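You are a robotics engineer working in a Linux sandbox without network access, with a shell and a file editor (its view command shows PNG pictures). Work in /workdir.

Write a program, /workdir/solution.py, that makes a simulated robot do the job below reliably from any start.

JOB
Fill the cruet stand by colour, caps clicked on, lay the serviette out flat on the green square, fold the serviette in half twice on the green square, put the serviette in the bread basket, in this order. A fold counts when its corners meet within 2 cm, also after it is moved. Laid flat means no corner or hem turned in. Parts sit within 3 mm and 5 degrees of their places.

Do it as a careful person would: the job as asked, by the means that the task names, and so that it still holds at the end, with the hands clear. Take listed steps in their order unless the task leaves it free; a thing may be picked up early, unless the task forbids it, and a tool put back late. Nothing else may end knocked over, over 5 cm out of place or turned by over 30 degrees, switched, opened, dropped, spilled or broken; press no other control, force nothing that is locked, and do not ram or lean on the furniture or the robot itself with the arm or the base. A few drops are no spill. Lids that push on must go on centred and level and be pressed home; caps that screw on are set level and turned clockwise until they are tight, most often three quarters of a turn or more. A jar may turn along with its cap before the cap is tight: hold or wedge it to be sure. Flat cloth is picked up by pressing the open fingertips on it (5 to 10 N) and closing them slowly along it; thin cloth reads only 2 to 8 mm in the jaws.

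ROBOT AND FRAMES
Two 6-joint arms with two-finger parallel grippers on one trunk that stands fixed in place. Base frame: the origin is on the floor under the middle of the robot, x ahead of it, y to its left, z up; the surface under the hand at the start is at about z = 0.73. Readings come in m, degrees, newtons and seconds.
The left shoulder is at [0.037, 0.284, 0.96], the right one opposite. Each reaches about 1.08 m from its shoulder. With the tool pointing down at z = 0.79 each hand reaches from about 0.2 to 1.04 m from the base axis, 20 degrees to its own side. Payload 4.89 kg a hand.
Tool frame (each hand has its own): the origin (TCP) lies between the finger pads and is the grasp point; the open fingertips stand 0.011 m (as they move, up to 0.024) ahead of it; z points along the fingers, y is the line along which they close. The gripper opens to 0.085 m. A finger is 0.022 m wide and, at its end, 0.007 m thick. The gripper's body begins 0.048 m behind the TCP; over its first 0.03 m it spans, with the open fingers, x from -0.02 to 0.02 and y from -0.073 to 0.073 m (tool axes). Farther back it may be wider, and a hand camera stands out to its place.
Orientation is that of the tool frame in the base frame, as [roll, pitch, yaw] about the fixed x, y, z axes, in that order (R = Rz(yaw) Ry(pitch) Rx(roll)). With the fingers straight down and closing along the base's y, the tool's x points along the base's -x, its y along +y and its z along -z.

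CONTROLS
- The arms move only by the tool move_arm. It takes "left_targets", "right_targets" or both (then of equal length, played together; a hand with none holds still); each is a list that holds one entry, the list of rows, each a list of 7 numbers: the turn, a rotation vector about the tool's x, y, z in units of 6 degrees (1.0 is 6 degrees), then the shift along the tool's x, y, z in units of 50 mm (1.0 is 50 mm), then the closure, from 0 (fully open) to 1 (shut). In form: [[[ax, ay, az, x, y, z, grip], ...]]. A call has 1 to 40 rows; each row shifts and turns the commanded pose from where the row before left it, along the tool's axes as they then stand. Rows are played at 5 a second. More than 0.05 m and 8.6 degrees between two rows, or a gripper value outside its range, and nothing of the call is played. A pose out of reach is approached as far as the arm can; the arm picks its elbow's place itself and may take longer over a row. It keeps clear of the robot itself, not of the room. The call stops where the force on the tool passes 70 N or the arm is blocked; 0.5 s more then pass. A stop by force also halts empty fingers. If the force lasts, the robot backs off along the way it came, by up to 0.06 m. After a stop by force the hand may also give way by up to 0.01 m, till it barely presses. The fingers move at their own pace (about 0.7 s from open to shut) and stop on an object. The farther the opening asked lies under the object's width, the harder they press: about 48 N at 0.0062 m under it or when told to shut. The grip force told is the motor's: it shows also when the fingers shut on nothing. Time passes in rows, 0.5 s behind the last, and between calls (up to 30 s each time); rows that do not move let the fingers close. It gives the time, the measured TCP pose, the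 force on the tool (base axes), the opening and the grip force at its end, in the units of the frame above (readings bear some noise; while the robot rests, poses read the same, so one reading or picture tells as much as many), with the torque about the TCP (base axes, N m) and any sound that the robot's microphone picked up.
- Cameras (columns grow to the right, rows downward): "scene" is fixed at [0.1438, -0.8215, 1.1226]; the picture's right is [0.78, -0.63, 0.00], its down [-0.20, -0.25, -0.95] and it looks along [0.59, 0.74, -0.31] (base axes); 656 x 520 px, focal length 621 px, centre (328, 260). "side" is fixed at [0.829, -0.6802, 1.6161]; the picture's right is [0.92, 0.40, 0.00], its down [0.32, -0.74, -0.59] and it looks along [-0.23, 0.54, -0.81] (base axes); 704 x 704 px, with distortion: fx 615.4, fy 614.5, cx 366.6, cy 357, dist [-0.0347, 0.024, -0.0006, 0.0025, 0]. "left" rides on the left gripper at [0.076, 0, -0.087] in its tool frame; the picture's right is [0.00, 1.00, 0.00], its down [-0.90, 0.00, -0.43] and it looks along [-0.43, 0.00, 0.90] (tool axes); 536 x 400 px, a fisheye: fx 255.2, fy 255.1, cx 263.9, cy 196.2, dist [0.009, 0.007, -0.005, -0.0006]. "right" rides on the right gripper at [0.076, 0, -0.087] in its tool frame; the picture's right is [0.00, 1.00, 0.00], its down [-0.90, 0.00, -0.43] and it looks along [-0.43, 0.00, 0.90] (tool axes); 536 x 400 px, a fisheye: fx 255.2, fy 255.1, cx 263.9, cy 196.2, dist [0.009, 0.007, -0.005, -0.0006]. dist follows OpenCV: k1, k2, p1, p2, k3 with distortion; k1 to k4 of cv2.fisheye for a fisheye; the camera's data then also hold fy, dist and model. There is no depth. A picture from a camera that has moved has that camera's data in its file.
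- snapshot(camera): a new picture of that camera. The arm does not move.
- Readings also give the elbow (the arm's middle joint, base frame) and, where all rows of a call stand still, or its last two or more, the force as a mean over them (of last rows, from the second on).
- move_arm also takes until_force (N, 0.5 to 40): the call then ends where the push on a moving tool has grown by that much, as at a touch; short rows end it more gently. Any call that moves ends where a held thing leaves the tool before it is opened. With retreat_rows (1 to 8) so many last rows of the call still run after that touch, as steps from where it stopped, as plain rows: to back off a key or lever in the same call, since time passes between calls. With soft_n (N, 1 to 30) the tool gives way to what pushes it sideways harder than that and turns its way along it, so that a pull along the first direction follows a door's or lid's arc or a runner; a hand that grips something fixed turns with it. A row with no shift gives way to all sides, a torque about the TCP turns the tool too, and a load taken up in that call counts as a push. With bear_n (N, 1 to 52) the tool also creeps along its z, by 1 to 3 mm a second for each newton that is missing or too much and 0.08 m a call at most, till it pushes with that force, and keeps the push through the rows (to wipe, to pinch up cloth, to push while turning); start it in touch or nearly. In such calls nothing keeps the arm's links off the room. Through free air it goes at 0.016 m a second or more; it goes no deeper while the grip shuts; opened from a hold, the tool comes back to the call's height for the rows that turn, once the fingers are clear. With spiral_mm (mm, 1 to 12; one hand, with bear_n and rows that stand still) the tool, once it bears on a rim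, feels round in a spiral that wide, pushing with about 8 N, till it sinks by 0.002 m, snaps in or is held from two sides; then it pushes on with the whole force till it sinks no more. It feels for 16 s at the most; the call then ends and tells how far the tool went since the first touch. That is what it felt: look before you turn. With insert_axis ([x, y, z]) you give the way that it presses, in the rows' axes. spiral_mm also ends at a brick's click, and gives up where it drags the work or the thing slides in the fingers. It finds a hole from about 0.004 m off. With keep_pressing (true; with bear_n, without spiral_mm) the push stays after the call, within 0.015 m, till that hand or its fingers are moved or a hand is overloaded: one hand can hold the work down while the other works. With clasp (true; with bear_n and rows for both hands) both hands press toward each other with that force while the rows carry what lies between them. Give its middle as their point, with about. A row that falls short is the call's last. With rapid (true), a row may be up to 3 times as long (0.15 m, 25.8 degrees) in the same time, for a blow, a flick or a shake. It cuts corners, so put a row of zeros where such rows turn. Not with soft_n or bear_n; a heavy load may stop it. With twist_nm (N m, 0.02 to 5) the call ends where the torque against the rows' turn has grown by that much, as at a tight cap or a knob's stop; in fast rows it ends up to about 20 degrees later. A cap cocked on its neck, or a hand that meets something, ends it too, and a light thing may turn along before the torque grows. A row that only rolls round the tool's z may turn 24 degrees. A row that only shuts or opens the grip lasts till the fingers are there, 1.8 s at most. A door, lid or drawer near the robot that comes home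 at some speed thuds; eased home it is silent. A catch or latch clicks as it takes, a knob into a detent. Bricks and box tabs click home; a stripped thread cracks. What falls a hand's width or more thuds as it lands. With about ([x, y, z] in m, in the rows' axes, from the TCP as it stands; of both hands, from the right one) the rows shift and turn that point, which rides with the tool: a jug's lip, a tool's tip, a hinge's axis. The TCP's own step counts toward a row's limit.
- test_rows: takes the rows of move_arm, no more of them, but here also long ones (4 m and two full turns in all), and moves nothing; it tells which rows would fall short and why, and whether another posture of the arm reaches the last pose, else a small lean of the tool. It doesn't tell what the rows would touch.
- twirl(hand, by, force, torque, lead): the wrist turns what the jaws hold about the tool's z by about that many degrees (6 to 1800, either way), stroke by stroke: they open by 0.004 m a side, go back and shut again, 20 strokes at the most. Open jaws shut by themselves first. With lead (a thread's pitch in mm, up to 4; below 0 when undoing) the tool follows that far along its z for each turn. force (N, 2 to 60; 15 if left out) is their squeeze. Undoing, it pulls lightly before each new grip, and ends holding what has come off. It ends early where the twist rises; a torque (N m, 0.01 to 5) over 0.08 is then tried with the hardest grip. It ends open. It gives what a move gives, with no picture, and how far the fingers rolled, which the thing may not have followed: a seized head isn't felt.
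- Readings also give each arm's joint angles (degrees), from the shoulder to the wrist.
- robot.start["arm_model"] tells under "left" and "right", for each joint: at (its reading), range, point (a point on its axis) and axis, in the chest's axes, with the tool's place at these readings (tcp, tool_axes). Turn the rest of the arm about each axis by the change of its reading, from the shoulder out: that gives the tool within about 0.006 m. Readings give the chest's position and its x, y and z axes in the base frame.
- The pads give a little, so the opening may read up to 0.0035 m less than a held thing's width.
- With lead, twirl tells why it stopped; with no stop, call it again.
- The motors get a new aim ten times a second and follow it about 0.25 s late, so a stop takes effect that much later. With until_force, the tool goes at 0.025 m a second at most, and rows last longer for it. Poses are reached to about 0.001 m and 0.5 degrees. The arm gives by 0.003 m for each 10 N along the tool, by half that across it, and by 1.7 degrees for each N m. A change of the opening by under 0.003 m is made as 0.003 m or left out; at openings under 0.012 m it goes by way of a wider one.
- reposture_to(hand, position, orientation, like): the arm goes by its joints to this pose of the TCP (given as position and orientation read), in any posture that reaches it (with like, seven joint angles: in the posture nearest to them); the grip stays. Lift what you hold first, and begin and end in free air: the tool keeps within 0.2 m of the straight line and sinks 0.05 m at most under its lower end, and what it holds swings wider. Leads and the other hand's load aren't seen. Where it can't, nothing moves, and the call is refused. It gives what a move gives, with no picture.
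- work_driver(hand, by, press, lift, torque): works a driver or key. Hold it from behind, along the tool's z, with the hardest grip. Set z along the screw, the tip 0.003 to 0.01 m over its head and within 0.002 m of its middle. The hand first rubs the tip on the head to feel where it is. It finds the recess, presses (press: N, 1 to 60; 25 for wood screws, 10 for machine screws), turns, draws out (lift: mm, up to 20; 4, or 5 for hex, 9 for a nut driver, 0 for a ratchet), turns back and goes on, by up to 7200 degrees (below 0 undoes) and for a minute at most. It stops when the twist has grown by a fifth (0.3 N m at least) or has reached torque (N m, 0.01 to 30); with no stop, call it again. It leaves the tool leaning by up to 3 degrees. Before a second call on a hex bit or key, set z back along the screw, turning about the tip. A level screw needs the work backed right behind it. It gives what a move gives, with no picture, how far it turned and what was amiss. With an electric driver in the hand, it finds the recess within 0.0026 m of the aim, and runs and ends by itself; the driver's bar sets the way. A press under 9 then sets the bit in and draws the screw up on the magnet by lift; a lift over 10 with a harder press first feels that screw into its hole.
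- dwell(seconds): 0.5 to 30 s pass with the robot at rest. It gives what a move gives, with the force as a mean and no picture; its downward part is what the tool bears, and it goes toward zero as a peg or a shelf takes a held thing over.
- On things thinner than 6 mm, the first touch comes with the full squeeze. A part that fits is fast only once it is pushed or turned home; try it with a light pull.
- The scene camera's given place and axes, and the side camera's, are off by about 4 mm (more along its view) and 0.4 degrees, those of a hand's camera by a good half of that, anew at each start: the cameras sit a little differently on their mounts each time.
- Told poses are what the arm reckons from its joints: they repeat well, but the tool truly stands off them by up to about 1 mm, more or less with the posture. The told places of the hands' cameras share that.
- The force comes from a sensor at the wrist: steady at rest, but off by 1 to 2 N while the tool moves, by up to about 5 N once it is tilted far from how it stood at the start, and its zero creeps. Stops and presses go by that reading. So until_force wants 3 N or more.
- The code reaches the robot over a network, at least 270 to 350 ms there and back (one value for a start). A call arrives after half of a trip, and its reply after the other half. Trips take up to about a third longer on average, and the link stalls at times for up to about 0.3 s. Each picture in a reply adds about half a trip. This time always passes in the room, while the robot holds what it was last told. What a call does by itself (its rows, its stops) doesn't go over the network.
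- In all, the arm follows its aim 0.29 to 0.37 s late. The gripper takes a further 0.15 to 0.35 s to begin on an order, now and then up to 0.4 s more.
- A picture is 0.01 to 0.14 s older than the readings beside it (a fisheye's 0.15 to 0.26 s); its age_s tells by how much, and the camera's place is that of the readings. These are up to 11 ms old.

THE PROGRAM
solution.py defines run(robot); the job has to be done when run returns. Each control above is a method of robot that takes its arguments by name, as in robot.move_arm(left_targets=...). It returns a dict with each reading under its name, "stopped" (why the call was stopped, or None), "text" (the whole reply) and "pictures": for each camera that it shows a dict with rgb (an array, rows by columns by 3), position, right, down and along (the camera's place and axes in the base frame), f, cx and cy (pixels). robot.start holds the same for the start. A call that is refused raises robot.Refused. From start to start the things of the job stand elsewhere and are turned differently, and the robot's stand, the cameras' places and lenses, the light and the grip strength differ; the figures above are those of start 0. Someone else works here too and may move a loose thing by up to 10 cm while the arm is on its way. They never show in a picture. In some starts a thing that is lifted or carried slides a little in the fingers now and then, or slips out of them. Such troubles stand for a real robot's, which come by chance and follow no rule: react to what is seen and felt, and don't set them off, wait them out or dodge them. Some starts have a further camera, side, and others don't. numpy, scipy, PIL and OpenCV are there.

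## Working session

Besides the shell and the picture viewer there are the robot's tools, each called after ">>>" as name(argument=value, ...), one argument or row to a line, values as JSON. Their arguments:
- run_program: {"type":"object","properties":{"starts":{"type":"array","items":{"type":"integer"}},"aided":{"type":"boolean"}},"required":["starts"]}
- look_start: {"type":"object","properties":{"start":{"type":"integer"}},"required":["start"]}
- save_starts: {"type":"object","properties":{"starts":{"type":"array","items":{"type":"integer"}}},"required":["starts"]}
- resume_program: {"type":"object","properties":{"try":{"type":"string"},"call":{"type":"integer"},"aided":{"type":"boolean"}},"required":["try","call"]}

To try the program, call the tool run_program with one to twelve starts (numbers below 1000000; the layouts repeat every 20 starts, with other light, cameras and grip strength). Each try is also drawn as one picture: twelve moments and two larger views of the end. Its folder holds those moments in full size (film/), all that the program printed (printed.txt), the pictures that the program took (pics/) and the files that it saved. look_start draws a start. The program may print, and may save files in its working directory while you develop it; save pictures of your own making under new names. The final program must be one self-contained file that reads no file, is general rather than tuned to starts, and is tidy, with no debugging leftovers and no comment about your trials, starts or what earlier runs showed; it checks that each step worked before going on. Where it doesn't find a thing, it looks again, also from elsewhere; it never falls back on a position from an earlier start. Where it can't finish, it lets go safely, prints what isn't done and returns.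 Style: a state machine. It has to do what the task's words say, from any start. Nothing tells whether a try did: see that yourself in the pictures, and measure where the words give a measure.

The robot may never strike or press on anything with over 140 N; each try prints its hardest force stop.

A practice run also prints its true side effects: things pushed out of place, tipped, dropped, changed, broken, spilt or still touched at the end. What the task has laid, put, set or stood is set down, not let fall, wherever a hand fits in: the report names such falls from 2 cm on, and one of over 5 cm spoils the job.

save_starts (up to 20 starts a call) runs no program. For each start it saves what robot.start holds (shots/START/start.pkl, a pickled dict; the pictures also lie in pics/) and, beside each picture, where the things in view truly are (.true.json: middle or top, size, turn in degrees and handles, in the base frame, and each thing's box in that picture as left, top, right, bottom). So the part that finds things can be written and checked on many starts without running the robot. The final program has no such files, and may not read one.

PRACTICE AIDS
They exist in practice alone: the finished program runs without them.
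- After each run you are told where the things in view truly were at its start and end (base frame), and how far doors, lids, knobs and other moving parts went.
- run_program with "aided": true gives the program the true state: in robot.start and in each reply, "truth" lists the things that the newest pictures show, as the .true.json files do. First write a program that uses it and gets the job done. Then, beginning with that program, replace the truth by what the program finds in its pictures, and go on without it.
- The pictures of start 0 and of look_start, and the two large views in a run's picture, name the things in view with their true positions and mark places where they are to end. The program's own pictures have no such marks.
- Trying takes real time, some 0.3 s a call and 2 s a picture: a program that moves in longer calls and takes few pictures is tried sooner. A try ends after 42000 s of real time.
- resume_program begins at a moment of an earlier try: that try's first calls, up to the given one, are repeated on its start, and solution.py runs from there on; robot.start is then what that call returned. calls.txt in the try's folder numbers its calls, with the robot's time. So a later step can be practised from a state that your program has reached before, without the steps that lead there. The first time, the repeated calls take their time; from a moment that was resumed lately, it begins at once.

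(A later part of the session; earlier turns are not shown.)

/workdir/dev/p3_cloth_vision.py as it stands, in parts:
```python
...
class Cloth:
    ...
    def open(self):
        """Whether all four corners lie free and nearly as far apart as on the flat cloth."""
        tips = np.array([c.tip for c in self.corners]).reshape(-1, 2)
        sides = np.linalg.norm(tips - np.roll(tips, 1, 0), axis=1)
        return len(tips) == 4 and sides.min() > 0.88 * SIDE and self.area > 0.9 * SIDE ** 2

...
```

```bash
cd /workdir; cat dev/p0_head.py dev/p1_motion.py dev/p8_job.py dev/lab4.py dev/e10.py dev/spy.py dev/mk.sh
```

```text
import itertools
from dataclasses import dataclass, replace

import cv2
import numpy as np
from scipy import ndimage
from scipy.optimize import least_squares
from scipy.spatial.transform import Rotation

TABLE = 0.73
HANDS = ("left", "right")
UP = np.array([0.0, 0.0, 1.0])


class Stuck(Exception):
    """A step that can't be finished."""


def unit(v):
    v = np.asarray(v, float)
    return v / max(np.linalg.norm(v), 1e-9)


def heading(degrees):
    return np.array([np.cos(np.radians(degrees)), np.sin(np.radians(degrees))])


def bearing(v):
    return float(np.degrees(np.arctan2(v[1], v[0])))


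def wrap(degrees, period=360.0):
    return (degrees + period / 2) % period - period / 2


def across(v):
    """The vector turned a quarter turn anticlockwise."""
    return np.array([-v[1], v[0]])


def at(xy, z):
    return np.array([xy[0], xy[1], z], float)


def other(hand):
    return "right" if hand == "left" else "left"


def gap(a, b):
    return float(np.linalg.norm(np.asarray(a)[:2] - np.asarray(b)[:2]))


# ---------------------------------------------------------------- arms

FULL_OPEN = 0.085
SHUT_TIP = 0.024            # the shut fingertips stand this far ahead of the TCP
LINK = 0.057                # the fingers swing on links this long
ARM_REACH = 0.805           # shoulder to first wrist joint, elbow a little bent
TRAVEL = TABLE + 0.15       # fingertips at this height pass over everything on the table
OUT_OF_REACH = "out of reach"
GIVE = 0.00045              # m that the aim lies beyond the tool for each N of push


@dataclass(frozen=True)
class Pose:
    """A hand's pose: fingers down, turned by yaw, then pointing lean degrees towards x and y."""
    p: np.ndarray
    yaw: float = 0.0
    lean: tuple = (0.0, 0.0)
    opening: float = FULL_OPEN

    @property
    def axes(self):
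        tilt = Rotation.from_rotvec([self.lean[1], -self.lean[0], 0], degrees=True)
        return (tilt * Rotation.from_euler("yz", [180, self.yaw], degrees=True)).as_matrix()

    @property
    def tip(self):
        """The point midway between the fingertips, at the height of their lowest edge."""
        axes, half = self.axes, self.opening / 2
        ahead = SHUT_TIP - LINK + np.sqrt(LINK ** 2 - (half - 0.005) ** 2)
        return self.p + ahead * axes[:, 2] - (0.011 * abs(axes[2, 0]) + (half + 0.007) * abs(axes[2, 1])) * UP

    def tip_at(self, point):
        return replace(self, p=self.p + point - self.tip)

    def shifted(self, by):
        return replace(self, p=self.p + by)

    def raised(self, by):
        return self.shifted(by * UP)

    def to(self, xy, z):
        return replace(self, p=at(xy, z))

    def opened(self, opening):
        return replace(self, opening=opening)

    def spread(self, opening):
        """Another opening, with the fingertips kept at their height."""
        return self.opened(opening).tip_at(self.tip)

    def blend(self, other, s):
        mix = lambda a, b: np.asarray(a) * (1 - s) + np.asarray(b) * s
        return Pose(mix(self.p, other.p), float(mix(self.yaw, other.yaw)),
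                    tuple(mix(self.lean, other.lean)), float(mix(self.opening, other.opening)))


class Arms:
    """Keeps the commanded poses and turns waypoints into rows."""

    def __init__(self, robot):
        self.robot = robot
        self.reply = robot.start
        chest = np.array(robot.start["chest position"])
        self.base = {h: chest + robot.start["arm_model"][h]["point"][0] for h in HANDS}
        self.aim = {}
        for h in HANDS:
            holding = robot.start[h + "_grip_force"] > 5
            self.aim[h] = Pose(np.zeros(3), opening=0.0 if holding else min(self.width(h), FULL_OPEN))
            self.aim[h] = self.measured(h)

    def width(self, hand):
        return self.reply[hand + "_grip_width"]

    def force(self, hand):
        return np.array(self.reply[hand + "_ft_force"])

    def measured(self, hand):
        axes = Rotation.from_euler("xyz", self.reply[hand + "_orientation"], degrees=True).as_matrix()
        lean = unit(axes[:2, 2]) * np.degrees(np.arccos(np.clip(-axes[2, 2], -1, 1)))
        upright = Rotation.from_rotvec([-lean[1], lean[0], 0], degrees=True).as_matrix() @ axes
        aim = self.aim[hand]
        yaw = aim.yaw + wrap(bearing(-upright[:2, 0]) - aim.yaw)
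        return Pose(np.array(self.reply[hand + "_position"]), yaw, tuple(lean), aim.opening)

    def wrist(self, hand, pose):
        """The arm's bearing, its first wrist joint and that joint's distance from the shoulder."""
        z = pose.axes[:, 2]
        centre = pose.p - 0.242 * z - self.base[hand]
        side = 1 if hand == "left" else -1
        turn = bearing(centre) + side * np.degrees(np.arcsin(min(0.134 / np.hypot(*centre[:2]), 1)))
        out = at(heading(turn), 0)
        radial = out @ centre * out + centre[2] * UP - 0.1 * unit(-z[2] * out + z @ out * UP)
        return turn, self.base[hand] + radial, float(np.linalg.norm(radial))

    def reaches(self, hand, pose):
        turn, _, stretch = self.wrist(hand, pose)
        return 0.2 < stretch < ARM_REACH and abs(pose.yaw - turn) < 160

    def within_reach(self, hand, pose, way=None):
        """The pose with the least added lean (along way, else away from the base) that the arm reaches."""
        way = unit((pose.p - self.base[hand])[:2] if way is None else way)
        for extra in range(0, 46, 2):
            leaning = replace(pose, lean=tuple(np.array(pose.lean) + extra * way)).tip_at(pose.tip)
            if self.wrist(hand, leaning)[2] < ARM_REACH:
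                break
        return leaning

    def paths(self, legs, step, turn, rows=1):
        """For each hand the poses, row by row, that lead through its waypoints in step with the other's."""
        legs = {h: list(v) if isinstance(v, (list, tuple)) else [v] for h, v in legs.items()}
        paths = {h: [self.aim[h]] for h in legs}
        for i in range(max(map(len, legs.values()))):
            ends = {h: (paths[h][-1], v[min(i, len(v) - 1)]) for h, v in legs.items()}
            count = max(max(rows, np.linalg.norm(b.p - a.p) / step, np.hypot(b.yaw - a.yaw, gap(b.lean, a.lean)) / turn)
                        for a, b in ends.values())
            count = int(np.ceil(count - 1e-6))
            for h, (a, b) in ends.items():
                paths[h] += [a.blend(b, (k + 1) / count) for k in range(count)]
        return paths

    def targets(self, paths):
        return {h + "_targets": [[self.row(a, b) for a, b in zip(path, path[1:])]] for h, path in paths.items()}

    def can_go(self, **legs):
        """Whether the arms get through these waypoints without meeting their limits or the robot."""
        if not all(self.reaches(h, pose) for h, poses in legs.items() for pose in poses):
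            return False
        paths = {h: path[:41] for h, path in self.paths(legs, 0.15, 40).items()}
        return "fall short" not in self.robot.test_rows(**self.targets(paths))["text"]

    def move(self, legs, step=0.045, rows=1, **options):
        """Moves each hand in legs through its pose or list of poses; returns why it stopped, or None."""
        paths = self.paths(legs, step, 8.0, rows)
        while True:
            pieces = {h: path[:41] for h, path in paths.items()}
            self.reply = self.robot.move_arm(**self.targets(pieces), **options)
            for h, path in pieces.items():
                self.settle(h, path, options)
            rest = {h: path[41:] for h, path in paths.items()}
            if self.reply["stopped"] or not any(rest.values()):
                return self.reply["stopped"] or (OUT_OF_REACH if OUT_OF_REACH in self.reply["text"] else None)
            paths = self.paths(rest, 0.049, 8.5)

    @staticmethod
    def row(a, b):
        turn = Rotation.from_matrix(a.axes.T @ b.axes).as_rotvec(degrees=True) / 6
        shift = a.axes.T @ (b.p - a.p) / 0.05
        return [*map(float, turn), *map(float, shift), float(np.clip(1 - b.opening / FULL_OPEN, 0, 1))]

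    def settle(self, hand, path, options):
        """Works out where the commanded pose lies after a call."""
        aim = self.aim[hand] = path[-1]
        now = self.measured(hand)
        if self.reply["stopped"]:
            nearest = min(reversed(path), key=lambda pose: np.linalg.norm(pose.p - now.p))
            self.aim[hand] = now.opened(nearest.opening)
        elif f"{hand} hand {OUT_OF_REACH}" in self.reply["text"]:
            self.aim[hand] = now
        elif "bear_n" in options:
            z = aim.axes[:, 2]
            self.aim[hand] = aim.shifted(((now.p - aim.p) @ z - GIVE * (self.force(hand) @ z)) * z)
        elif np.linalg.norm(self.force(hand)) < 3:
            askew = np.hypot(now.yaw - aim.yaw, gap(now.lean, aim.lean)) > 0.5
            self.aim[hand] = now if askew else replace(aim, p=now.p)

    def heard(self):
        return str(self.reply.get("heard") or "")

    def rise(self, hands, by, step=0.03):
        return self.move({h: self.aim[h].raised(by) for h in hands}, step)

    def over(self, hand, pose):
        """The waypoints that lead up, across above everything on the table, and down to the pose."""
        aim = self.aim[hand]
        lifted = lambda q: q.raised(max(TRAVEL - q.tip[2], 0))
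        return [lifted(aim), self.within_reach(hand, lifted(pose)), pose]

    def parked(self, hand):
        side = 1 if hand == "left" else -1
        return Pose(at(self.base[hand][:2] + [0.42, 0.12 + 0.08 * side], TABLE + 0.33), -45.0 * side, opening=0.04)

    def park(self, hand):
        if np.linalg.norm(self.aim[hand].p - self.parked(hand).p) > 0.02:
            self.move({hand: self.over(hand, self.parked(hand))})



# ---------------------------------------------------------------- the job

MOST_CLOTH_STEPS = 60


class Job:
    """The state machine: each state does one thing and returns the next state, or None at the end."""

    def __init__(self, robot):
        self.arms = Arms(robot)
        self.eyes = Eyes(self.arms)
        self.serviette = Serviette(self.arms, self.eyes)
        self.cloth = None
        self.layers = 0         # 1 once the cloth lay flat on the green square, then 2 and 4

    def survey(self):
        self.serviette.find_green()
        return self.check_cloth

    def check_cloth(self):
        """Looks at the cloth and picks the step that it is ready for."""
        serviette = self.serviette
        cloth = self.cloth = serviette.look(LOOK_HEIGHT if self.layers == 0 else 0.36)
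        placed = serviette.on_green(cloth)
        if self.layers == 4 and cloth.folded(4) and serviette.in_basket(cloth):
            return None
        if len(serviette.steps) > MOST_CLOTH_STEPS:
            raise Stuck("the serviette didn't come right")
        if self.layers >= 2 and cloth.folded(4) and placed:
            self.layers = 4
            return self.put_in_basket
        if self.layers in (1, 2) and cloth.folded(2) and placed:
            self.layers = 2
            return self.fold_twice
        if cloth.flat(0.008 + 0.0005 * min(serviette.steps.count("square up"), 8)) and placed:
            self.layers = 1
            return self.fold_once
        self.layers = 0
        return self.spread

    def handle(self, step):
        try:
            step(self.cloth)
        except Slipped:
            self.serviette.set_down()
        return self.check_cloth

    def spread(self):
        return self.handle(self.serviette.spread)

    def fold_once(self):
        return self.handle(self.serviette.fold_once)

    def fold_twice(self):
        return self.handle(self.serviette.fold_twice)

    def put_in_basket(self):
        self.serviette.find_basket()
        return self.handle(self.serviette.put_into_basket)


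def draw(cloth,tag,truth=None):
    draw.k=getattr(draw,'k',0)+1; pl=cloth.plan
    im=np.clip(pl.rgb,0,255).astype(np.uint8)[:,:,::-1].copy(); px=lambda q:tuple(map(int,((np.asarray(q)[:2]-pl.origin)/pl.cell)[::-1].round()))
    if truth:
        for i,q in enumerate(truth['own_corners']): cv2.circle(im,px(q),3,(255,0,0),-1); cv2.putText(im,str(i),px(np.array(q[:2])+0.004),0,0.6,(255,0,0),2)
    for w in getattr(cloth,'wedges',[]):
        ok=any(w is c for c in cloth.corners)
        if ok: cv2.circle(im,px(w.tip),9,(0,0,0),2)
        elif w.match>0.55: cv2.circle(im,px(w.tip),9,(0,0,255),2)
    c=px(cloth.centre if cloth.found else pl.xy[320,320]); x0,y0=np.clip(np.array(c)-220,0,im.shape[0]-440); im=im[y0:y0+440,x0:x0+440].copy()
    cv2.putText(im,tag+(f" {truth['lies_open']}" if truth else ''),(5,428),0,1.3,(0,0,255),4); cv2.imwrite(f'look_{draw.k:02d}.png',im)
TAG=['heap']
def traced(cls,*names):
    for name in names:
        def wrap_(f,name=name):
            def g(s,*a,**k):
                log('DO',name); TAG[0]={'fold_once':'half','fold_twice':'quarter','put_into_basket':'basket'}.get(name,name[:6]); return f(s,*a,**k)
            return g
        setattr(cls,name,wrap_(getattr(cls,name)))
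traced(Serviette,'square_up','tease','lift_and_lay','set_down','fold_once','fold_twice','put_into_basket','peel','shake_out')
_look=Serviette.look
def look_(s,*a,**k):
    cl=_look(s,*a,**k); t=s.arms.robot.truth.get('serviette'); draw(cl,TAG[0],t); b=cl.box(); o=b.outside(cl.outline)
    log('LOOK',draw.k,TAG[0],'A%.4f'%cl.area,len(cl.corners),len(list(cl.hems())),'open',cl.open,'flat',cl.flat(0.008),'f2',cl.folded(2),'f4',cl.folded(4),'box',b.size.round(3),round(o.min(),3),round(o.max(),3),'pic',s.arms.robot.n)
    if t:
        C=np.array(t['own_corners']); log('TRUE',t['lies_open'],t['top_z'],t['own_corners'],'sides',[round(gap(C[i],C[i-1]),3) for i in range(4)],'diags',round(gap(C[0],C[2]),3),round(gap(C[1],C[3]),3))
    return cl
Serviette.look=look_
_pinch=Fingers.pinch
def pinch_(s,hand,*a,**k):
    try: _pinch(s,hand,*a,**k)
    finally: log('P',hand,s.arms.width(hand),corners(s.arms.robot))
Fingers.pinch=pinch_
def corners(r): return str((np.array(r.truth['serviette']['own_corners'])*1e3).round().astype(int).tolist()).replace(' ','') if 'serviette' in r.truth else ''
def run(robot):
    r=Spy(robot); job=Job(r); S=job.serviette; rng=np.random.default_rng(int(robot.start['pictures']['left']['rgb'].sum()))
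    def share():
        f=Serviette.drift_share(S) if rng.random()<0.6 else 0.0; log('DRIFT',round(S.skew,4),round(f,2)); return f
    S.drift_share=share
    state=job.survey(); log('GREEN',S.green.centre,S.green.turn,S.green.size,S.table_edge,job.eyes.mount['left'].round(4)); redo=1
    while state and time.time()-r.t0<5200:
        if state==job.put_in_basket and redo and time.time()-r.t0<2600: redo=0; job.layers=0; state=job.spread
        state=state()
    print(''.join(s[0] if s!='shake out' else 'H' for s in S.steps),'done' if state is None else job.layers,round(time.time()-r.t0))
import time
LOG=open('log.txt','w')
def log(*a): print(*a,file=LOG,flush=True)
def say(*a): print(*a,flush=True); log(*a)
class Spy:
    """Development wrapper: logs every call and keeps the newest truth."""
    def __init__(s,robot):
        s.r=robot; s.start=robot.start; s.Refused=robot.Refused; s.n=0; s.truth={}; s.note(robot.start); s.t0=time.time(); s.clock=robot.start['clock']
    def note(s,rep):
        for t in rep.get('truth') or []: s.truth[t['name']]=t
    def __getattr__(s,name):
        def f(**k):
            rep=getattr(s.r,name)(**k); s.n+=1; s.note(rep); c=rep.get('clock',s.clock)
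            opts={a:b for a,b in k.items() if not a.endswith('_targets')}
            st=(rep.get('stopped') or '').replace('the force on the tool changed by as much as was asked; the commanded pose now lies on the row\'s line, as far along as the tool got','touch')
            log(f"#{s.n} t{time.time()-s.t0:.0f} c{c:.1f} {name if name!='move_arm' else 'mv'} {opts or ''} {st}",
              *[f"{h[0].upper()}{rep[h+'_position']} F{rep[h+'_ft_force']} w{rep[h+'_grip_width']}" for h in('left','right') if h+'_targets' in k and h+'_position' in rep],
              *[l for l in rep['text'].split('\n') if not l.startswith(('clock','left_','right_','left joints','right joints','chest','stopped','taken'))])
            s.clock=c
            return rep
        return f
#!/bin/bash
cd /workdir; cat dev/p0_head.py dev/p1_motion.py dev/p2_vision.py dev/p3_cloth_vision.py dev/p4_green.py dev/p7_cloth.py dev/p8_job.py dev/spy.py dev/lab4.py "$@" > solution.py
```

```bash
cd /workdir; cat dev/p2_vision.py dev/p3_cloth_vision.py dev/p4_green.py
```

```text
# ---------------------------------------------------------------- pictures

CAMERA_AT = np.array([0.076, 0.0, -0.087])      # a hand's camera in its tool frame
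CLEAR_ROWS = 222                                # rows below this show the hand's own fingers


class View:
    """One picture from a hand's fisheye camera; mount is a correction of the camera's told place."""

    def __init__(self, picture, mount=np.zeros(6)):
        self.picture = picture
        self.rgb = np.ascontiguousarray(picture["rgb"])
        told = np.array([picture[k] for k in ("right", "down", "along")], float).T
        told = Rotation.from_matrix(told).as_matrix()
        self.axes = told @ Rotation.from_rotvec(mount[:3]).as_matrix()
        self.eye = np.array(picture["position"], float) + told @ mount[3:]
        self.focal = np.array([picture["f"], picture["fy"]])
        self.middle = np.array([picture["cx"], picture["cy"]])

    def bent(self, angle):
        k, square = self.picture["dist"], angle * angle
        return angle * (1 + square * (k[0] + square * (k[1] + square * (k[2] + square * k[3]))))

    def pixels(self, points):
        local = (points - self.eye) @ self.axes
        off = np.maximum(np.hypot(local[..., 0], local[..., 1]), 1e-9)
        return local[..., :2] * (self.bent(np.arctan2(off, local[..., 2])) / off)[..., None] * self.focal + self.middle

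    def points(self, pixels, z):
        """Where the rays through the pixels meet the level z."""
        flat = (pixels - self.middle) / self.focal
        off = np.maximum(np.linalg.norm(flat, axis=-1), 1e-9)
        angle = off
        for _ in range(4):
            angle = angle + off - self.bent(angle)
        rays = np.concatenate([flat * (np.sin(angle) / off)[..., None], np.cos(angle)[..., None]], -1) @ self.axes.T
        return self.eye[:2] + rays[..., :2] * ((z - self.eye[2]) / rays[..., 2])[..., None]


def tones(rgb):
    """Log green over red, log blue over green and log green."""
    level = np.log(rgb + 4.0)
    return np.stack([level[..., 1] - level[..., 0], level[..., 2] - level[..., 1], level[..., 1]], -1)


class Plan:
    """A view redrawn as a map of one level; its tones are taken relative to the table's wood."""

    def __init__(self, view, centre, half, z=TABLE + 0.001, cell=0.001):
        count = int(2 * half / cell)
        self.view, self.cell, self.origin = view, cell, np.asarray(centre[:2]) - cell * (count - 1) / 2
        self.xy = self.origin + cell * np.moveaxis(np.indices((count, count)), 0, -1)
        uv = view.pixels(np.dstack([self.xy, np.full((count, count), z)])).astype(np.float32)
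        self.rgb = cv2.remap(view.rgb, uv[..., 0], uv[..., 1], cv2.INTER_CUBIC).astype(np.float32)
        self.seen = (uv[..., 1] > 2) & (uv[..., 1] < CLEAR_ROWS) & (np.linalg.norm(uv - view.middle, axis=-1) < 245)
        tone = tones(cv2.GaussianBlur(self.rgb, (0, 0), 0.0012 / cell)) - self.wood(view)
        self.green, self.blue, self.light = np.moveaxis(tone, -1, 0)

    @staticmethod
    def wood(view):
        tone = tones(cv2.blur(view.rgb[:CLEAR_ROWS], (3, 3))[::2, ::2].astype(np.float32)).reshape(-1, 3)
        like = tone[(tone[:, 0] > -0.38) & (tone[:, 0] < -0.13) & (tone[:, 1] > -0.52) & (tone[:, 1] < -0.13)
                    & (tone[:, 2] > 4.0)]
        return np.median(like, 0) if len(like) > 200 else np.array([-0.24, -0.32, 4.9])

    def sample(self, layer, points):
        cells = (np.asarray(points) - self.origin) / self.cell
        return ndimage.map_coordinates(layer.astype(np.float32), np.moveaxis(np.atleast_2d(cells), -1, 0), order=1)

    def tidy(self, mask, close, thin):
        disc = lambda size: cv2.getStructuringElement(cv2.MORPH_ELLIPSE, (int(size / self.cell) | 1,) * 2)
        mask = cv2.morphologyEx((mask & self.seen).astype(np.uint8), cv2.MORPH_CLOSE, disc(close))
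        return cv2.morphologyEx(mask, cv2.MORPH_OPEN, disc(thin)) > 0

    @staticmethod
    def best_patch(mask, weight):
        labels, count = ndimage.label(mask)
        if not count:
            return mask
        return ndimage.binary_fill_holes(labels == 1 + np.argmax(ndimage.sum(weight, labels, range(1, count + 1))))

    def outline(self, mask):
        """The edge of a patch, anticlockwise, with a point to each millimetre."""
        edge = max(cv2.findContours(mask.astype(np.uint8), cv2.RETR_EXTERNAL, cv2.CHAIN_APPROX_NONE)[0], key=len)
        edge = ndimage.gaussian_filter1d(edge[:, 0, ::-1] * self.cell + self.origin, 1.0, axis=0, mode="wrap")
        if np.sum(edge[:, 0] * np.roll(edge[:, 1], -1) - edge[:, 1] * np.roll(edge[:, 0], -1)) < 0:
            edge = edge[::-1]
        run = np.r_[0, np.cumsum(np.linalg.norm(np.diff(edge, axis=0), axis=1))]
        return np.stack([np.interp(np.arange(0, run[-1], 0.001), run, edge[:, k]) for k in (0, 1)], -1)


class Eyes:
    """Takes pictures with the hands' cameras and learns how each truly sits on its hand."""

    def __init__(self, arms):
        self.arms = arms
        self.mount = {h: np.zeros(6) for h in HANDS}

    def take(self, hand):
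        return View(self.arms.robot.snapshot(camera=hand)["pictures"][hand], self.mount[hand])

    def viewpoint(self, hand, xy, height, yaw=0.0):
        """The pose whose picture has xy amid its clear part, from as straight above as the arm reaches."""
        way = unit(xy - self.arms.base[hand][:2])
        for slant in range(0, 41, 2):
            pose = Pose(np.zeros(3), yaw, tuple(slant * way - 7 * heading(yaw)))
            back, up = height * heading(90 - slant)
            pose = pose.shifted(at(xy - back * way, TABLE + up) - pose.axes @ CAMERA_AT)
            if self.arms.wrist(hand, pose)[2] < ARM_REACH:
                break
        return pose

    def look(self, hand, xy, height, yaw=0.0):
        arms, pose = self.arms, self.viewpoint(hand, xy, height, yaw)
        arms.park(other(hand))
        arms.move({hand: arms.over(hand, pose) + [pose]})
        return self.take(hand)

    def calibrate(self, hand, sightings, misfit, guess):
        """Fits the camera's mount and a landmark's figures to (view, pixels, label) sightings of that landmark."""
        def residuals(x):
            errors = [misfit(x[6:], View(view.picture, x[:6]), pixels, label).ravel() for view, pixels, label in sightings]
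            return np.concatenate([e / (0.0003 * np.sqrt(len(e))) for e in errors] + [x[:3] / 0.005, x[3:6] / 0.003])

        fit = least_squares(residuals, np.r_[self.mount[hand], guess], x_scale=0.001, loss="soft_l1")
        self.mount[hand] = fit.x[:6]
        return fit.x[6:]


# ---------------------------------------------------------------- finding the serviette

SIDE = 0.294                # the serviette's side
CHECK = 0.039               # the pitch of its white lines
MARGINS = (0.023, 0.033)    # from a hem to the first white line, on opposite sides


@dataclass
class Corner:
    """A corner of the cloth's outline; ahead and behind lead along its hems, anticlockwise and clockwise."""
    tip: np.ndarray
    ahead: np.ndarray
    behind: np.ndarray
    blunt: float
    margins: tuple = (0.0, 0.0)
    match: float = 0.0
    height: float = 0.0

    @property
    def inward(self):
        return unit(self.ahead + self.behind)


class Cloth:
    """The serviette as seen from above: its patch, its outline and those of its own corners that lie free."""

    def __init__(self, plan, second=None):
        self.plan = plan
        yellow = (plan.blue < -0.3) & (plan.green > 0) & (plan.green < 0.27)
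        like = (plan.green - 0.2 * plan.blue > 0.085) & (plan.green < 0.34) & ((plan.blue < -0.12) | (plan.light > 0.05))
        self.mask = plan.best_patch(plan.tidy(like, 0.005, 0.005), yellow)
        self.area = self.mask.sum() * plan.cell ** 2
        self.found = (self.mask & yellow).sum() * plan.cell ** 2 > 0.002
        self.corners = []
        if not self.found:
            return
        self.points = plan.xy[self.mask]
        self.centre = self.points.mean(0)
        self.whole = plan.seen[ndimage.binary_dilation(self.mask, iterations=3)].all()
        self.outline = plan.outline(self.mask)
        self.wedges = list(self.find_wedges())
        for corner in self.wedges:
            self.read_pattern(corner)
            if second is not None:
                corner.height = self.height_at(corner, second)
        self.corners = [c for c in self.wedges if c.match > 0.7 and c.height < 0.008 and c.blunt < 0.0105]

    def find_wedges(self):
        """Places where two straight stretches of the outline meet at about a right angle."""
        edge, span = self.outline, np.arange(8, 41)
        index = np.arange(len(edge))[:, None]
        sides = []
        for sign in (1, -1):
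            stretch = edge[(index + sign * span) % len(edge)]
            middle = stretch.mean(1)
            way = np.einsum("k,ikj->ij", span - span.mean(), stretch)
            way /= np.linalg.norm(way, axis=1, keepdims=True)
            normal = np.stack([-way[:, 1], way[:, 0]], -1)
            sides.append((middle, way, np.einsum("ikj,ij->ik", stretch - middle[:, None], normal).std(1)))
        (a, ahead, rough_a), (b, behind, rough_b) = sides
        sine = ahead[:, 0] * behind[:, 1] - ahead[:, 1] * behind[:, 0]
        along = ((b - a)[:, 0] * behind[:, 1] - (b - a)[:, 1] * behind[:, 0]) / np.maximum(sine, 0.1)
        tips = a + along[:, None] * ahead
        blunt = np.linalg.norm(tips - edge, axis=1)
        cost = np.where(sine > 0.88, blunt + 3 * (rough_a + rough_b), 1.0)
        for i in np.flatnonzero((cost == ndimage.minimum_filter1d(cost, 41, mode="wrap")) & (cost < 0.016)):
            yield Corner(tips[i], ahead[i], behind[i], blunt[i])

    def read_pattern(self, corner):
        """Compares the corner's print with that of the cloth's own corners."""
        steps = np.arange(0.005, 0.048, 0.0015)
        from_ahead, from_behind = np.meshgrid(steps, steps, indexing="ij")
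        grid = corner.tip + from_behind[..., None] * corner.ahead + from_ahead[..., None] * corner.behind
        white = self.plan.sample(self.plan.blue, grid)
        white = unit((white - white.mean()).ravel())
        tried = [m + d for m in MARGINS for d in (-0.003, -0.0015, 0, 0.0015, 0.003)]
        for one, two in itertools.product(tried, tried):
            lines = np.exp(-((from_ahead - one) / 0.005) ** 2) + np.exp(-((from_behind - two) / 0.005) ** 2)
            match = white @ unit((lines - lines.mean()).ravel())
            if match > corner.match:
                corner.match, corner.margins = match, (one, two)

    def height_at(self, corner, second):
        """The corner's height over the table, from its shift between two views."""
        steps = np.arange(-0.004, 0.04, 0.0015)
        grid = corner.tip + steps[:, None, None] * corner.ahead + steps[None, :, None] * corner.behind
        eye = self.plan.view.eye
        if second.sample(second.seen, grid).min() < 0.5:
            return 0.0
        look = lambda plan, where: np.stack([plan.sample(t, where) for t in (plan.green, plan.blue)])
        here, heights = look(self.plan, grid), np.arange(-0.004, 0.035, 0.001)
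        unlike = [(look(second, grid + (eye - second.view.eye)[:2] * h / (eye[2] - TABLE - h)) - here).std((1, 2)).sum()
                  for h in heights]
        return float(heights[np.argmin(unlike)])

    @property
    def open(self):
        """Whether all four corners lie free and nearly as far apart as on the flat cloth."""
        tips = np.array([c.tip for c in self.corners]).reshape(-1, 2)
        sides = np.linalg.norm(tips - np.roll(tips, 1, 0), axis=1)
        return len(tips) == 4 and sides.min() > 0.88 * SIDE and self.area > 0.9 * SIDE ** 2

    def flat(self, within):
        """Whether it lies as a full square with no corner or hem turned in."""
        if not self.open:
            return False
        tips, ideal = self.squared()
        square = Square(ideal.mean(0), bearing(ideal[1] - ideal[0]), (SIDE, SIDE))
        return (self.area > 0.98 * SIDE ** 2 and np.linalg.norm(tips - ideal, axis=1).max() < within
                and square.outside(self.outline).min() > -within)

    def dog_ear(self):
        """On a cloth that is all but flat: a spot just behind a corner that is folded away, and the way out from it."""
        box = Square.around(self.outline)
        if self.area > 0.96 * SIDE ** 2 and np.abs(box.size - SIDE).max() < 0.025:
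            for out in (heading(box.turn + 45 + 90 * quarter) for quarter in range(4)):
                stump = self.outline[np.argmax(self.outline @ out)]
                if all(gap(corner.tip, stump) > 0.03 for corner in self.corners):
                    return self.points[(stump - self.points) @ out < 0.03].mean(0) - 0.02 * out, out
        return None

    def squared(self):
        """The four corners, and those of the true square that lies closest to them."""
        tips = np.array([c.tip for c in self.corners])
        middle = tips.mean(0)
        turn = bearing(sum(heading(bearing(tip - middle) - 90 * k) for k, tip in enumerate(tips)))
        return tips, np.array([middle + SIDE / np.sqrt(2) * heading(turn + 90 * k) for k in range(4)])

    def box(self):
        """The rectangle whose sides run along the outline."""
        shape = lambda x: Square(x[:2], np.degrees(x[2]), x[3:])
        around = Square.around(self.outline)
        guess = [*around.centre, np.radians(around.turn), *(around.size - 0.004)]
        return shape(least_squares(lambda x: shape(x).outside(self.outline), guess, loss="soft_l1", f_scale=0.002).x)

    def core(self, depth):
        """The places on the cloth that lie at least so far inside its outline."""
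        inside = ndimage.distance_transform_edt(self.mask) * self.plan.cell
        return self.plan.xy[inside >= min(depth, inside.max())]

    def side(self, out):
        """The middle of the long side that faces this way, and its direction, a quarter turn clockwise from that."""
        box = self.box()
        out = max((heading(box.turn + 90 * quarter) for quarter in range(4)), key=lambda way: way @ out)
        along, aside = (self.outline - box.centre) @ -across(out), (self.outline - box.centre) @ out
        hem = (aside > 0) & (np.abs(along) < 0.42 * SIDE)
        slope, offset = np.polyfit(along[hem], aside[hem], 1)
        way = unit(slope * out - across(out))
        ends = (self.outline[(aside > offset - 0.04) & (aside < offset - 0.012)] - box.centre - offset * out) @ way
        return box.centre + offset * out + way * (np.median(ends[ends > 0]) + np.median(ends[ends < 0])) / 2, way

    def folded(self, layers):
        """Whether the outline is the clean rectangle of two or four layers whose edges meet."""
        box = self.box()
        off = box.outside(self.outline)
        narrow, long = sorted(box.size)
        if layers == 2:
            return 0.138 < narrow < 0.155 and 0.285 < long < 0.308 and -0.009 < off.min() and off.max() < 0.007
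        return 0.136 < narrow and long < 0.16 and -0.013 < off.min() and off.max() < 0.009

    def hems(self):
        """Pairs of free corners that belong to the same hem, in anticlockwise order."""
        for a, b in itertools.permutations(self.corners, 2):
            way = unit(b.tip - a.tip)
            aligned = min(a.ahead @ way, -b.behind @ way) > 0.78
            same_print = abs(a.margins[0] - b.margins[1]) < 0.0065
            if aligned and same_print and 0.10 < gap(a.tip, b.tip) < SIDE + 0.015:
                yield a, b


# ---------------------------------------------------------------- finding the green square and the basket

BASKET = 0.2                # the side of the basket's rim
RIM = TABLE + 0.04


class Square:
    """A level rectangle: its middle, its turn and its sides along and across that turn."""

    def __init__(self, centre, turn, size):
        self.centre, self.turn, self.size = np.array(centre, float), float(turn), np.array(size, float)
        self.axes = np.array([heading(turn), heading(turn + 90)])

    @classmethod
    def around(cls, points):
        centre, size, turn = cv2.minAreaRect(np.float32(points * 1000))
        size = size if abs(wrap(turn, 180)) < 45 else size[::-1]
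        return cls(np.array(centre) / 1000, wrap(turn, 90), np.array(size) / 1000)

    def point(self, along, aside):
        return self.centre + np.array([along, aside]) @ self.axes

    def local(self, points):
        return (points - self.centre) @ self.axes.T

    def outside(self, points):
        """How far points lie outside the rectangle; below zero inside it."""
        return (np.abs(self.local(points)) - self.size / 2).max(-1)


def green_patch(plan):
    like = (plan.green > 0.34) & (plan.green < 0.75) & (plan.blue > -0.08) & (plan.blue < 0.36)
    mask = plan.tidy(like, 0.006, 0.02)
    return plan.best_patch(mask, mask)


def green_edges(view, square):
    """The pixels at which the square's green gives way to wood."""
    plan = Plan(view, square.centre, 0.3, TABLE)
    steps, found = np.arange(-0.014, 0.0141, 0.0005), []
    for quarter in range(4):
        out = heading(square.turn + 90 * quarter)
        for aside in np.linspace(-0.43, 0.43, 24) * square.size.mean():
            line = square.centre + aside * across(out) + (square.size[quarter % 2] / 2 + steps)[:, None] * out
            tone = plan.sample(plan.green, line)
            inner, outer = tone[:8].mean(), tone[-8:].mean()
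            if plan.sample(plan.seen, line).min() > 0.5 and inner > 0.34 and abs(outer) < 0.07:
                red = plan.sample(plan.rgb[..., 0], line)
                share = np.clip((red - red[-8:].mean()) / (red[:8].mean() - red[-8:].mean()), -0.2, 1.2)
                rough = int(np.clip(np.sum(tone > (inner + outer) / 2), 10, len(steps) - 10))
                found.append(line[0] + out * 0.0005 * (rough - 10.5 + share[rough - 10:rough + 10].sum()))
    return view.pixels(np.c_[np.reshape(found, (-1, 2)), np.full(len(found), TABLE)])


def wood_before(view, square):
    """How far the table reaches on from the square's middle towards the robot."""
    plan = Plan(view, square.centre, 0.4, TABLE, 0.002)
    runs = square.size[0] / 2 + np.arange(0.008, 0.2, 0.001)
    lines = np.array([[square.point(-run, aside) for run in runs] for aside in np.linspace(-0.1, 0.1, 21)])
    wood = (np.abs(plan.sample(plan.green, lines)) < 0.08) & (np.abs(plan.sample(plan.blue, lines)) < 0.12)
    return runs[np.argmin(wood.mean(0) > 0.5)]


def basket_in(view, around):
    """The square patch of wicker, a little yellower than the table, that is the basket; or None."""
    plan = Plan(view, around, 0.4, RIM, 0.004)
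    blue, green = (cv2.GaussianBlur(tone, (0, 0), 1.2) for tone in (plan.blue, plan.green))
    wicker = np.float32(np.clip((green - blue - 0.03) / 0.05, 0, 1) * (green - blue < 0.24) * (np.abs(green) < 0.1) * plan.seen)
    offsets = plan.cell * (np.moveaxis(np.indices((81, 81)), 0, -1) - 40)
    best, found = 0.6, None
    for turn in np.arange(-45, 45, 1.5):
        outside = Square((0, 0), turn, (BASKET, BASKET)).outside(offsets)
        inner, border = np.float32(outside < -0.004), np.float32((outside > 0) & (outside < 0.02))
        score = cv2.filter2D(wicker, -1, inner / inner.sum() - border / border.sum(), borderType=cv2.BORDER_CONSTANT)
        if score.max() > best:
            best, found = score.max(), Square(plan.xy.reshape(-1, 2)[score.argmax()], turn, (BASKET, BASKET))
    return found
```

```bash
cd /workdir; for s in 41 42 27 29 39; do echo "== $s"; grep -v '^#' runs/017_start$s/log.txt | grep -B2 -A5 'DO fold_once' | cut -c1-260 | head -24; done
```

```text
== 41
LOOK 9 square A0.0860 4 4 open True flat False f2 False f4 False box [0.293 0.292] -0.006 0.006 pic 104
TRUE 0.98 0.738 [[0.557, 0.154, 0.731], [0.847, 0.169, 0.731], [0.844, 0.462, 0.731], [0.548, 0.444, 0.731]] sides [0.29, 0.29, 0.293, 0.297] diags 0.421 0.406
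DO fold_once
P left 0.002 [[565,155,731],[853,181,731],[856,437,731],[560,445,731]]
P right 0.002 [[552,176,731],[848,178,731],[852,438,731],[557,429,731]]
LOOK 10 half A0.0428 2 1 open False flat False f2 False f4 False box [0.301 0.141] -0.012 0.009 pic 118
TRUE 0.5 0.748 [[0.548, 0.294, 0.734], [0.831, 0.248, 0.731], [0.862, 0.278, 0.736], [0.569, 0.296, 0.731]] sides [0.021, 0.287, 0.043, 0.294] diags 0.314 0.266
DO shake_out
== 42
LOOK 4 lift_a A0.0857 4 4 open True flat True f2 False f4 False box [0.291 0.293] -0.006 0.006 pic 58
TRUE 0.96 0.738 [[0.551, 0.296, 0.731], [0.542, 0.007, 0.732], [0.832, -0.005, 0.736], [0.835, 0.285, 0.731]] sides [0.284, 0.289, 0.29, 0.29] diags 0.412 0.404
DO fold_once
P left 0.0053 [[556,297,731],[551,4,732],[845,17,736],[845,267,731]]
P right 0.0105 [[548,281,731],[544,21,732],[838,16,735],[840,271,731]]
LOOK 5 half A0.0447 2 0 open False flat False f2 False f4 False box [0.302 0.147] -0.009 0.006 pic 70
TRUE 0.5 0.748 [[0.546, 0.135, 0.731], [0.562, 0.148, 0.731], [0.855, 0.128, 0.732], [0.839, 0.147, 0.733]] sides [0.293, 0.021, 0.294, 0.025] diags 0.309 0.277
DO shake_out
== 27
LOOK 5 lift_a A0.0872 4 4 open True flat True f2 False f4 False box [0.295 0.294] -0.005 0.004 pic 69
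TRUE 0.98 0.743 [[0.573, 0.398, 0.736], [0.561, 0.102, 0.733], [0.847, 0.094, 0.742], [0.864, 0.375, 0.733]] sides [0.292, 0.296, 0.286, 0.282] diags 0.409 0.408
DO fold_once
P left 0.0023 [[584,399,736],[570,102,733],[855,106,742],[872,351,733]]
P right 0.0023 [[571,377,734],[559,131,733],[845,102,741],[867,354,733]]
LOOK 6 half A0.0433 3 1 open False flat False f2 True f4 False box [0.293 0.147] -0.007 0.007 pic 81
TRUE 0.49 0.751 [[0.554, 0.234, 0.736], [0.587, 0.179, 0.731], [0.835, 0.248, 0.736], [0.843, 0.231, 0.737]] sides [0.289, 0.064, 0.257, 0.019] diags 0.281 0.261
DO fold_twice
== 29
LOOK 13 square A0.0855 4 4 open True flat False f2 False f4 False box [0.295 0.288] -0.004 0.007 pic 132
TRUE 0.98 0.742 [[0.793, 0.039, 0.741], [0.506, 0.028, 0.736], [0.488, 0.322, 0.734], [0.781, 0.331, 0.733]] sides [0.292, 0.287, 0.295, 0.293] diags 0.416 0.409
DO fold_once
P left 0.0023 [[804,61,741],[515,28,736],[495,323,734],[789,315,733]]
P right 0.0068 [[798,59,740],[508,46,736],[484,299,732],[781,318,732]]
LOOK 14 half A0.0450 0 0 open False flat False f2 False f4 False box [0.304 0.147] -0.01 0.006 pic 144
TRUE 0.52 0.745 [[0.801, 0.186, 0.731], [0.506, 0.192, 0.731], [0.489, 0.178, 0.734], [0.785, 0.198, 0.732]] sides [0.02, 0.295, 0.022, 0.297] diags 0.312 0.279
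DO shake_out
== 39
LOOK 10 square A0.0871 4 4 open True flat True f2 False f4 False box [0.294 0.294] -0.005 0.003 pic 146
TRUE 1.0 0.737 [[0.748, 0.385, 0.735], [0.46, 0.384, 0.735], [0.452, 0.094, 0.731], [0.745, 0.089, 0.731]] sides [0.296, 0.288, 0.29, 0.293] diags 0.415 0.41
DO fold_once
P left 0.0025 [[758,367,735],[466,384,735],[462,92,731],[754,108,731]]
P right 0.0022 [[748,371,736],[454,345,733],[453,115,731],[747,107,731]]
LOOK 11 half A0.0438 2 1 open False flat False f2 False f4 False box [0.296 0.147] -0.011 0.004 pic 158
TRUE 0.5 0.746 [[0.737, 0.246, 0.737], [0.445, 0.225, 0.739], [0.445, 0.232, 0.735], [0.738, 0.243, 0.735]] sides [0.003, 0.293, 0.007, 0.293] diags 0.292 0.294
DO shake_out
```

```bash
cd /workdir; ls runs | awk -F_ '{print $1}' | uniq -c | tr '\n' ' '; echo; sed -n '/def fold/,$p' dev/old_p7.py | head -150
```

```text
      1 002       5 003      12 004       1 005       1 006       1 007       1 008      12 009       1 010       1 011       1 012       1 013      12 014       1 015      12 016      12 017 
    def fold(self, spots, trail, start, end):
        """Pinches the cloth at both ends of its middle line, lifts it so that the halves hang together, and lays it down."""
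        arms = self.arms
        line = unit(spots["left"] - spots["right"])
        apart = gap(spots["left"], spots["right"])
        crowd = np.clip((0.2 - apart) * 200, 0, 20)
        level = across(trail) * np.sign(across(trail) @ line)
        yaws = {h: -90.0 * SIGN[h] if abs(line[1]) > abs(line[0]) else 0.0 for h in HANDS}
        grips = {h: self.pose(h, spots[h], 0, yaws[h] + wrap(bearing(line), 90), -SIGN[h] * crowd * line, level=True) for h in HANDS}
        if not self.pinch(grips):
            return False
        length = SIDE / 2 - PINCH / 2
        profile = self.lay_profile(start, end, length + 0.005, 0.008)
        legs = {h: [arms.aim[h].raised(0.02), arms.within_reach(h, arms.aim[h].raised(length + 0.025))] +
                [self.pose(h, xy + SIGN[h] * level * apart / 2, height, yaws[h] + self.green.turn,
                           trail * V['endlean'] * k / (len(profile) - 1) - SIGN[h] * crowd * level) for k, (xy, height) in enumerate(profile)]
                for h in HANDS}
        arms.move(legs, 0.025)
        say('FOLD', [arms.width(h) for h in HANDS])
        arms.move({h: arms.aim[h].spread(0.02) for h in HANDS}, rows=2)
        arms.move({h: arms.aim[h].shifted(at(-0.02 * trail, 0.05)) for h in HANDS}, 0.02)
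        return True

    def fold_once(self, cloth):
        green, box = self.green, Square.around(cloth.outline)
        if len(cloth.corners) == 4:
            tips = np.array([c.tip for c in cloth.corners])
            middles = (tips + np.roll(tips, 1, 0)) / 2
        else:
            middles = np.array([box.point(box.size[0] / 2, 0), box.point(-box.size[0] / 2, 0)])
        far, near = middles[np.argmax(middles @ green.axes[0])], middles[np.argmin(middles @ green.axes[0])]
        inset = 0.02 * unit(far - near)
        self.where = green.point(0, -0.09)
        return self.fold({"left": far - inset, "right": near + inset}, green.axes[1], green.point(0, 0.025), green.point(0, -0.145))

    def fold_twice(self, cloth):
        green, box = self.green, Square.around(cloth.outline)
        reach = box.size[1] / 2 - 0.02
        aside = (box.centre - green.centre) @ green.axes[1]
        self.where = green.point(-0.04, aside)
        return self.fold({"left": box.point(0, reach), "right": box.point(0, -reach)}, green.axes[0],
                         green.point(0.07, aside), green.point(-0.10, aside))

    def carry(self, cloth, basket):
        """Takes the folded cloth by its last fold and lays it into the basket."""
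        arms, box = self.arms, Square.around(cloth.outline)
        inset = V['inset']
        spot = box.point(inset - box.size[0] / 2, 0)
        if not self.pinch({"right": self.pose("right", spot, 0, box.turn - 90, level=True)}):
            return False
        length = box.size[0] - inset - PINCH / 2 + 0.005
        trail = basket.axes[1]
        end = basket.centre + trail * (box.size[0] / 2 - length)
        profile = self.lay_profile(basket.centre + trail * (box.size[0] / 2 + 0.0), end, length, 0.006)
        poses = [self.pose("right", xy, height + 0.004, basket.turn) for xy, height in profile]
        clear = length + 0.16
        arms.move({"right": [arms.aim["right"].raised(0.02), arms.within_reach("right", arms.aim["right"].raised(clear)),
                             poses[0].raised(0.13), poses[0].raised(0.13)]}, 0.035)
        say('CARRY', arms.width("right"))
        arms.move({"right": poses}, 0.02)
        arms.move({"right": arms.aim["right"].spread(0.025)}, rows=2)
        arms.rise(["right"], 0.08, 0.02)
        return True
```

```bash
cd /workdir; cat shots/0/*scene*.true.json 2>/dev/null | python3 -c "
import json,sys
d=json.load(sys.stdin)
for t in (d if isinstance(d,list) else d.get('things',d)):
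    if 'serv' in t['name'] or 'green' in t['name'] or 'basket' in t['name']: print(t)
" ; ls shots/0; ls runs/017_start39
```

```text
pics
start.pkl
calls.txt
film
film.png
log.txt
look_01.png
look_02.png
look_03.png
look_04.png
look_05.png
look_06.png
look_07.png
look_08.png
look_09.png
look_10.png
look_11.png
look_12.png
look_13.png
look_14.png
look_15.png
look_16.png
look_17.png
look_18.png
look_19.png
look_20.png
look_21.png
look_22.png
pics
printed.txt
solution.pyTraceback (most recent call last):
  File "<string>", line 3, in <module>
    d=json.load(sys.stdin)
    return loads(fp.read(),
        cls=cls, object_hook=object_hook,
        parse_float=parse_float, parse_int=parse_int,
        parse_constant=parse_constant, object_pairs_hook=object_pairs_hook, **kw)
    return _default_decoder.decode(s)
           ~~~~~~~~~~~~~~~~~~~~~~~^^^
    obj, end = self.raw_decode(s, idx=_w(s, 0).end())
               ~~~~~~~~~~~~~~~^^^^^^^^^^^^^^^^^^^^^^^
    raise JSONDecodeError("Expecting value", s, err.value) from None
json.decoder.JSONDecodeError: Expecting value: line 1 column 1 (char 0)
```

```bash
cd /workdir; grep -n -i 'fold' dev/e[3-9].py dev/lab*.py | cut -c1-200 | head -30; ls shots/0/pics; python3 - <<'E'
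import json,glob
for f in glob.glob('shots/0/pics/*scene*.true.json'):
    d=json.load(open(f))
    print(type(d))
    s=json.dumps(d)
    import re
    for t in (d if isinstance(d,list) else d.get('things',[])):
        if any(k in t['name'] for k in('serv','green','basket')): print(t)
E
cat runs/017_start39/printed.txt | cut -c1-1500
```

```text
dev/e3.py:117:        # first fold
dev/e5.py:14:    S.fold_once(cl); S.tag='half'; cl=S.look(0.36,False)
dev/e5.py:15:    S.fold_twice(cl); S.tag='quarter'; cl=S.look(0.32,False)
dev/e7.py:16:        S.fold_once(cl); cl=S.look(0.36,False)
dev/e7.py:17:        S.fold_twice(cl); cl=S.look(0.32,False)
dev/e8.py:14:    grips=S.fold_grips(spots,{'left':0.056,'right':0.044}); F.approach(grips)
dev/lab2.py:24:        t=s.arms.robot.truth.get('serviette'); tag={'fold_once':'half','fold_twic':'quarter','put_into':'basket'}.get(s.tag,s.tag); draw(cl,tag,t)
dev/lab2.py:32:traced(DevServiette,'square_up','tease','lift_and_lay','set_down','fold_once','fold_twice','put_into')
dev/lab4.py:17:                log('DO',name); TAG[0]={'fold_once':'half','fold_twice':'quarter','put_into_basket':'basket'}.get(name,name[:6]); return f(s,*a,**k)
dev/lab4.py:20:traced(Serviette,'square_up','tease','lift_and_lay','set_down','fold_once','fold_twice','put_into_basket','peel','shake_out')
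dev/lab4.py:24:    log('LOOK',draw.k,TAG[0],'A%.4f'%cl.area,len(cl.corners),len(list(cl.hems())),'open',cl.open,'flat',cl.flat(0.008),'f2',cl.folded(2),'f4',cl.folded(4),'box',b.size.round(3),round(o.
000_left.json
000_left.png
000_left.true.json
000_right.json
000_right.png
000_right.true.json
000_scene.json
000_scene.png
000_scene.true.json
000_side.json
000_side.png
000_side.true.json
<class 'dict'>
{'name': 'serviette', 'centre': [0.697, 0.045, 0.748], 'corners': [[0.803, 0.01, 0.746], [0.682, 0.138, 0.755], [0.615, 0.086, 0.734], [0.724, -0.096, 0.732]], 'top_z': 0.787, 'own_corners': [[0.68, 0.114, 0.731], [0.627, 0.055, 0.731], [0.745, -0.075, 0.731], [0.783, 0.071, 0.731]], 'lies_open': 0.28, 'box': [211, 254, 334, 310]}
{'name': 'green square', 'top': [0.7, 0.35, 0.73], 'size': [0.38, 0.38], 'yaw': -90.0}
{'name': 'basket', 'top': [0.853, -0.32, 0.734], 'size': [0.202, 0.192], 'yaw': -90.0}
ttlplllssfHtttttlltttl 0 5336
```

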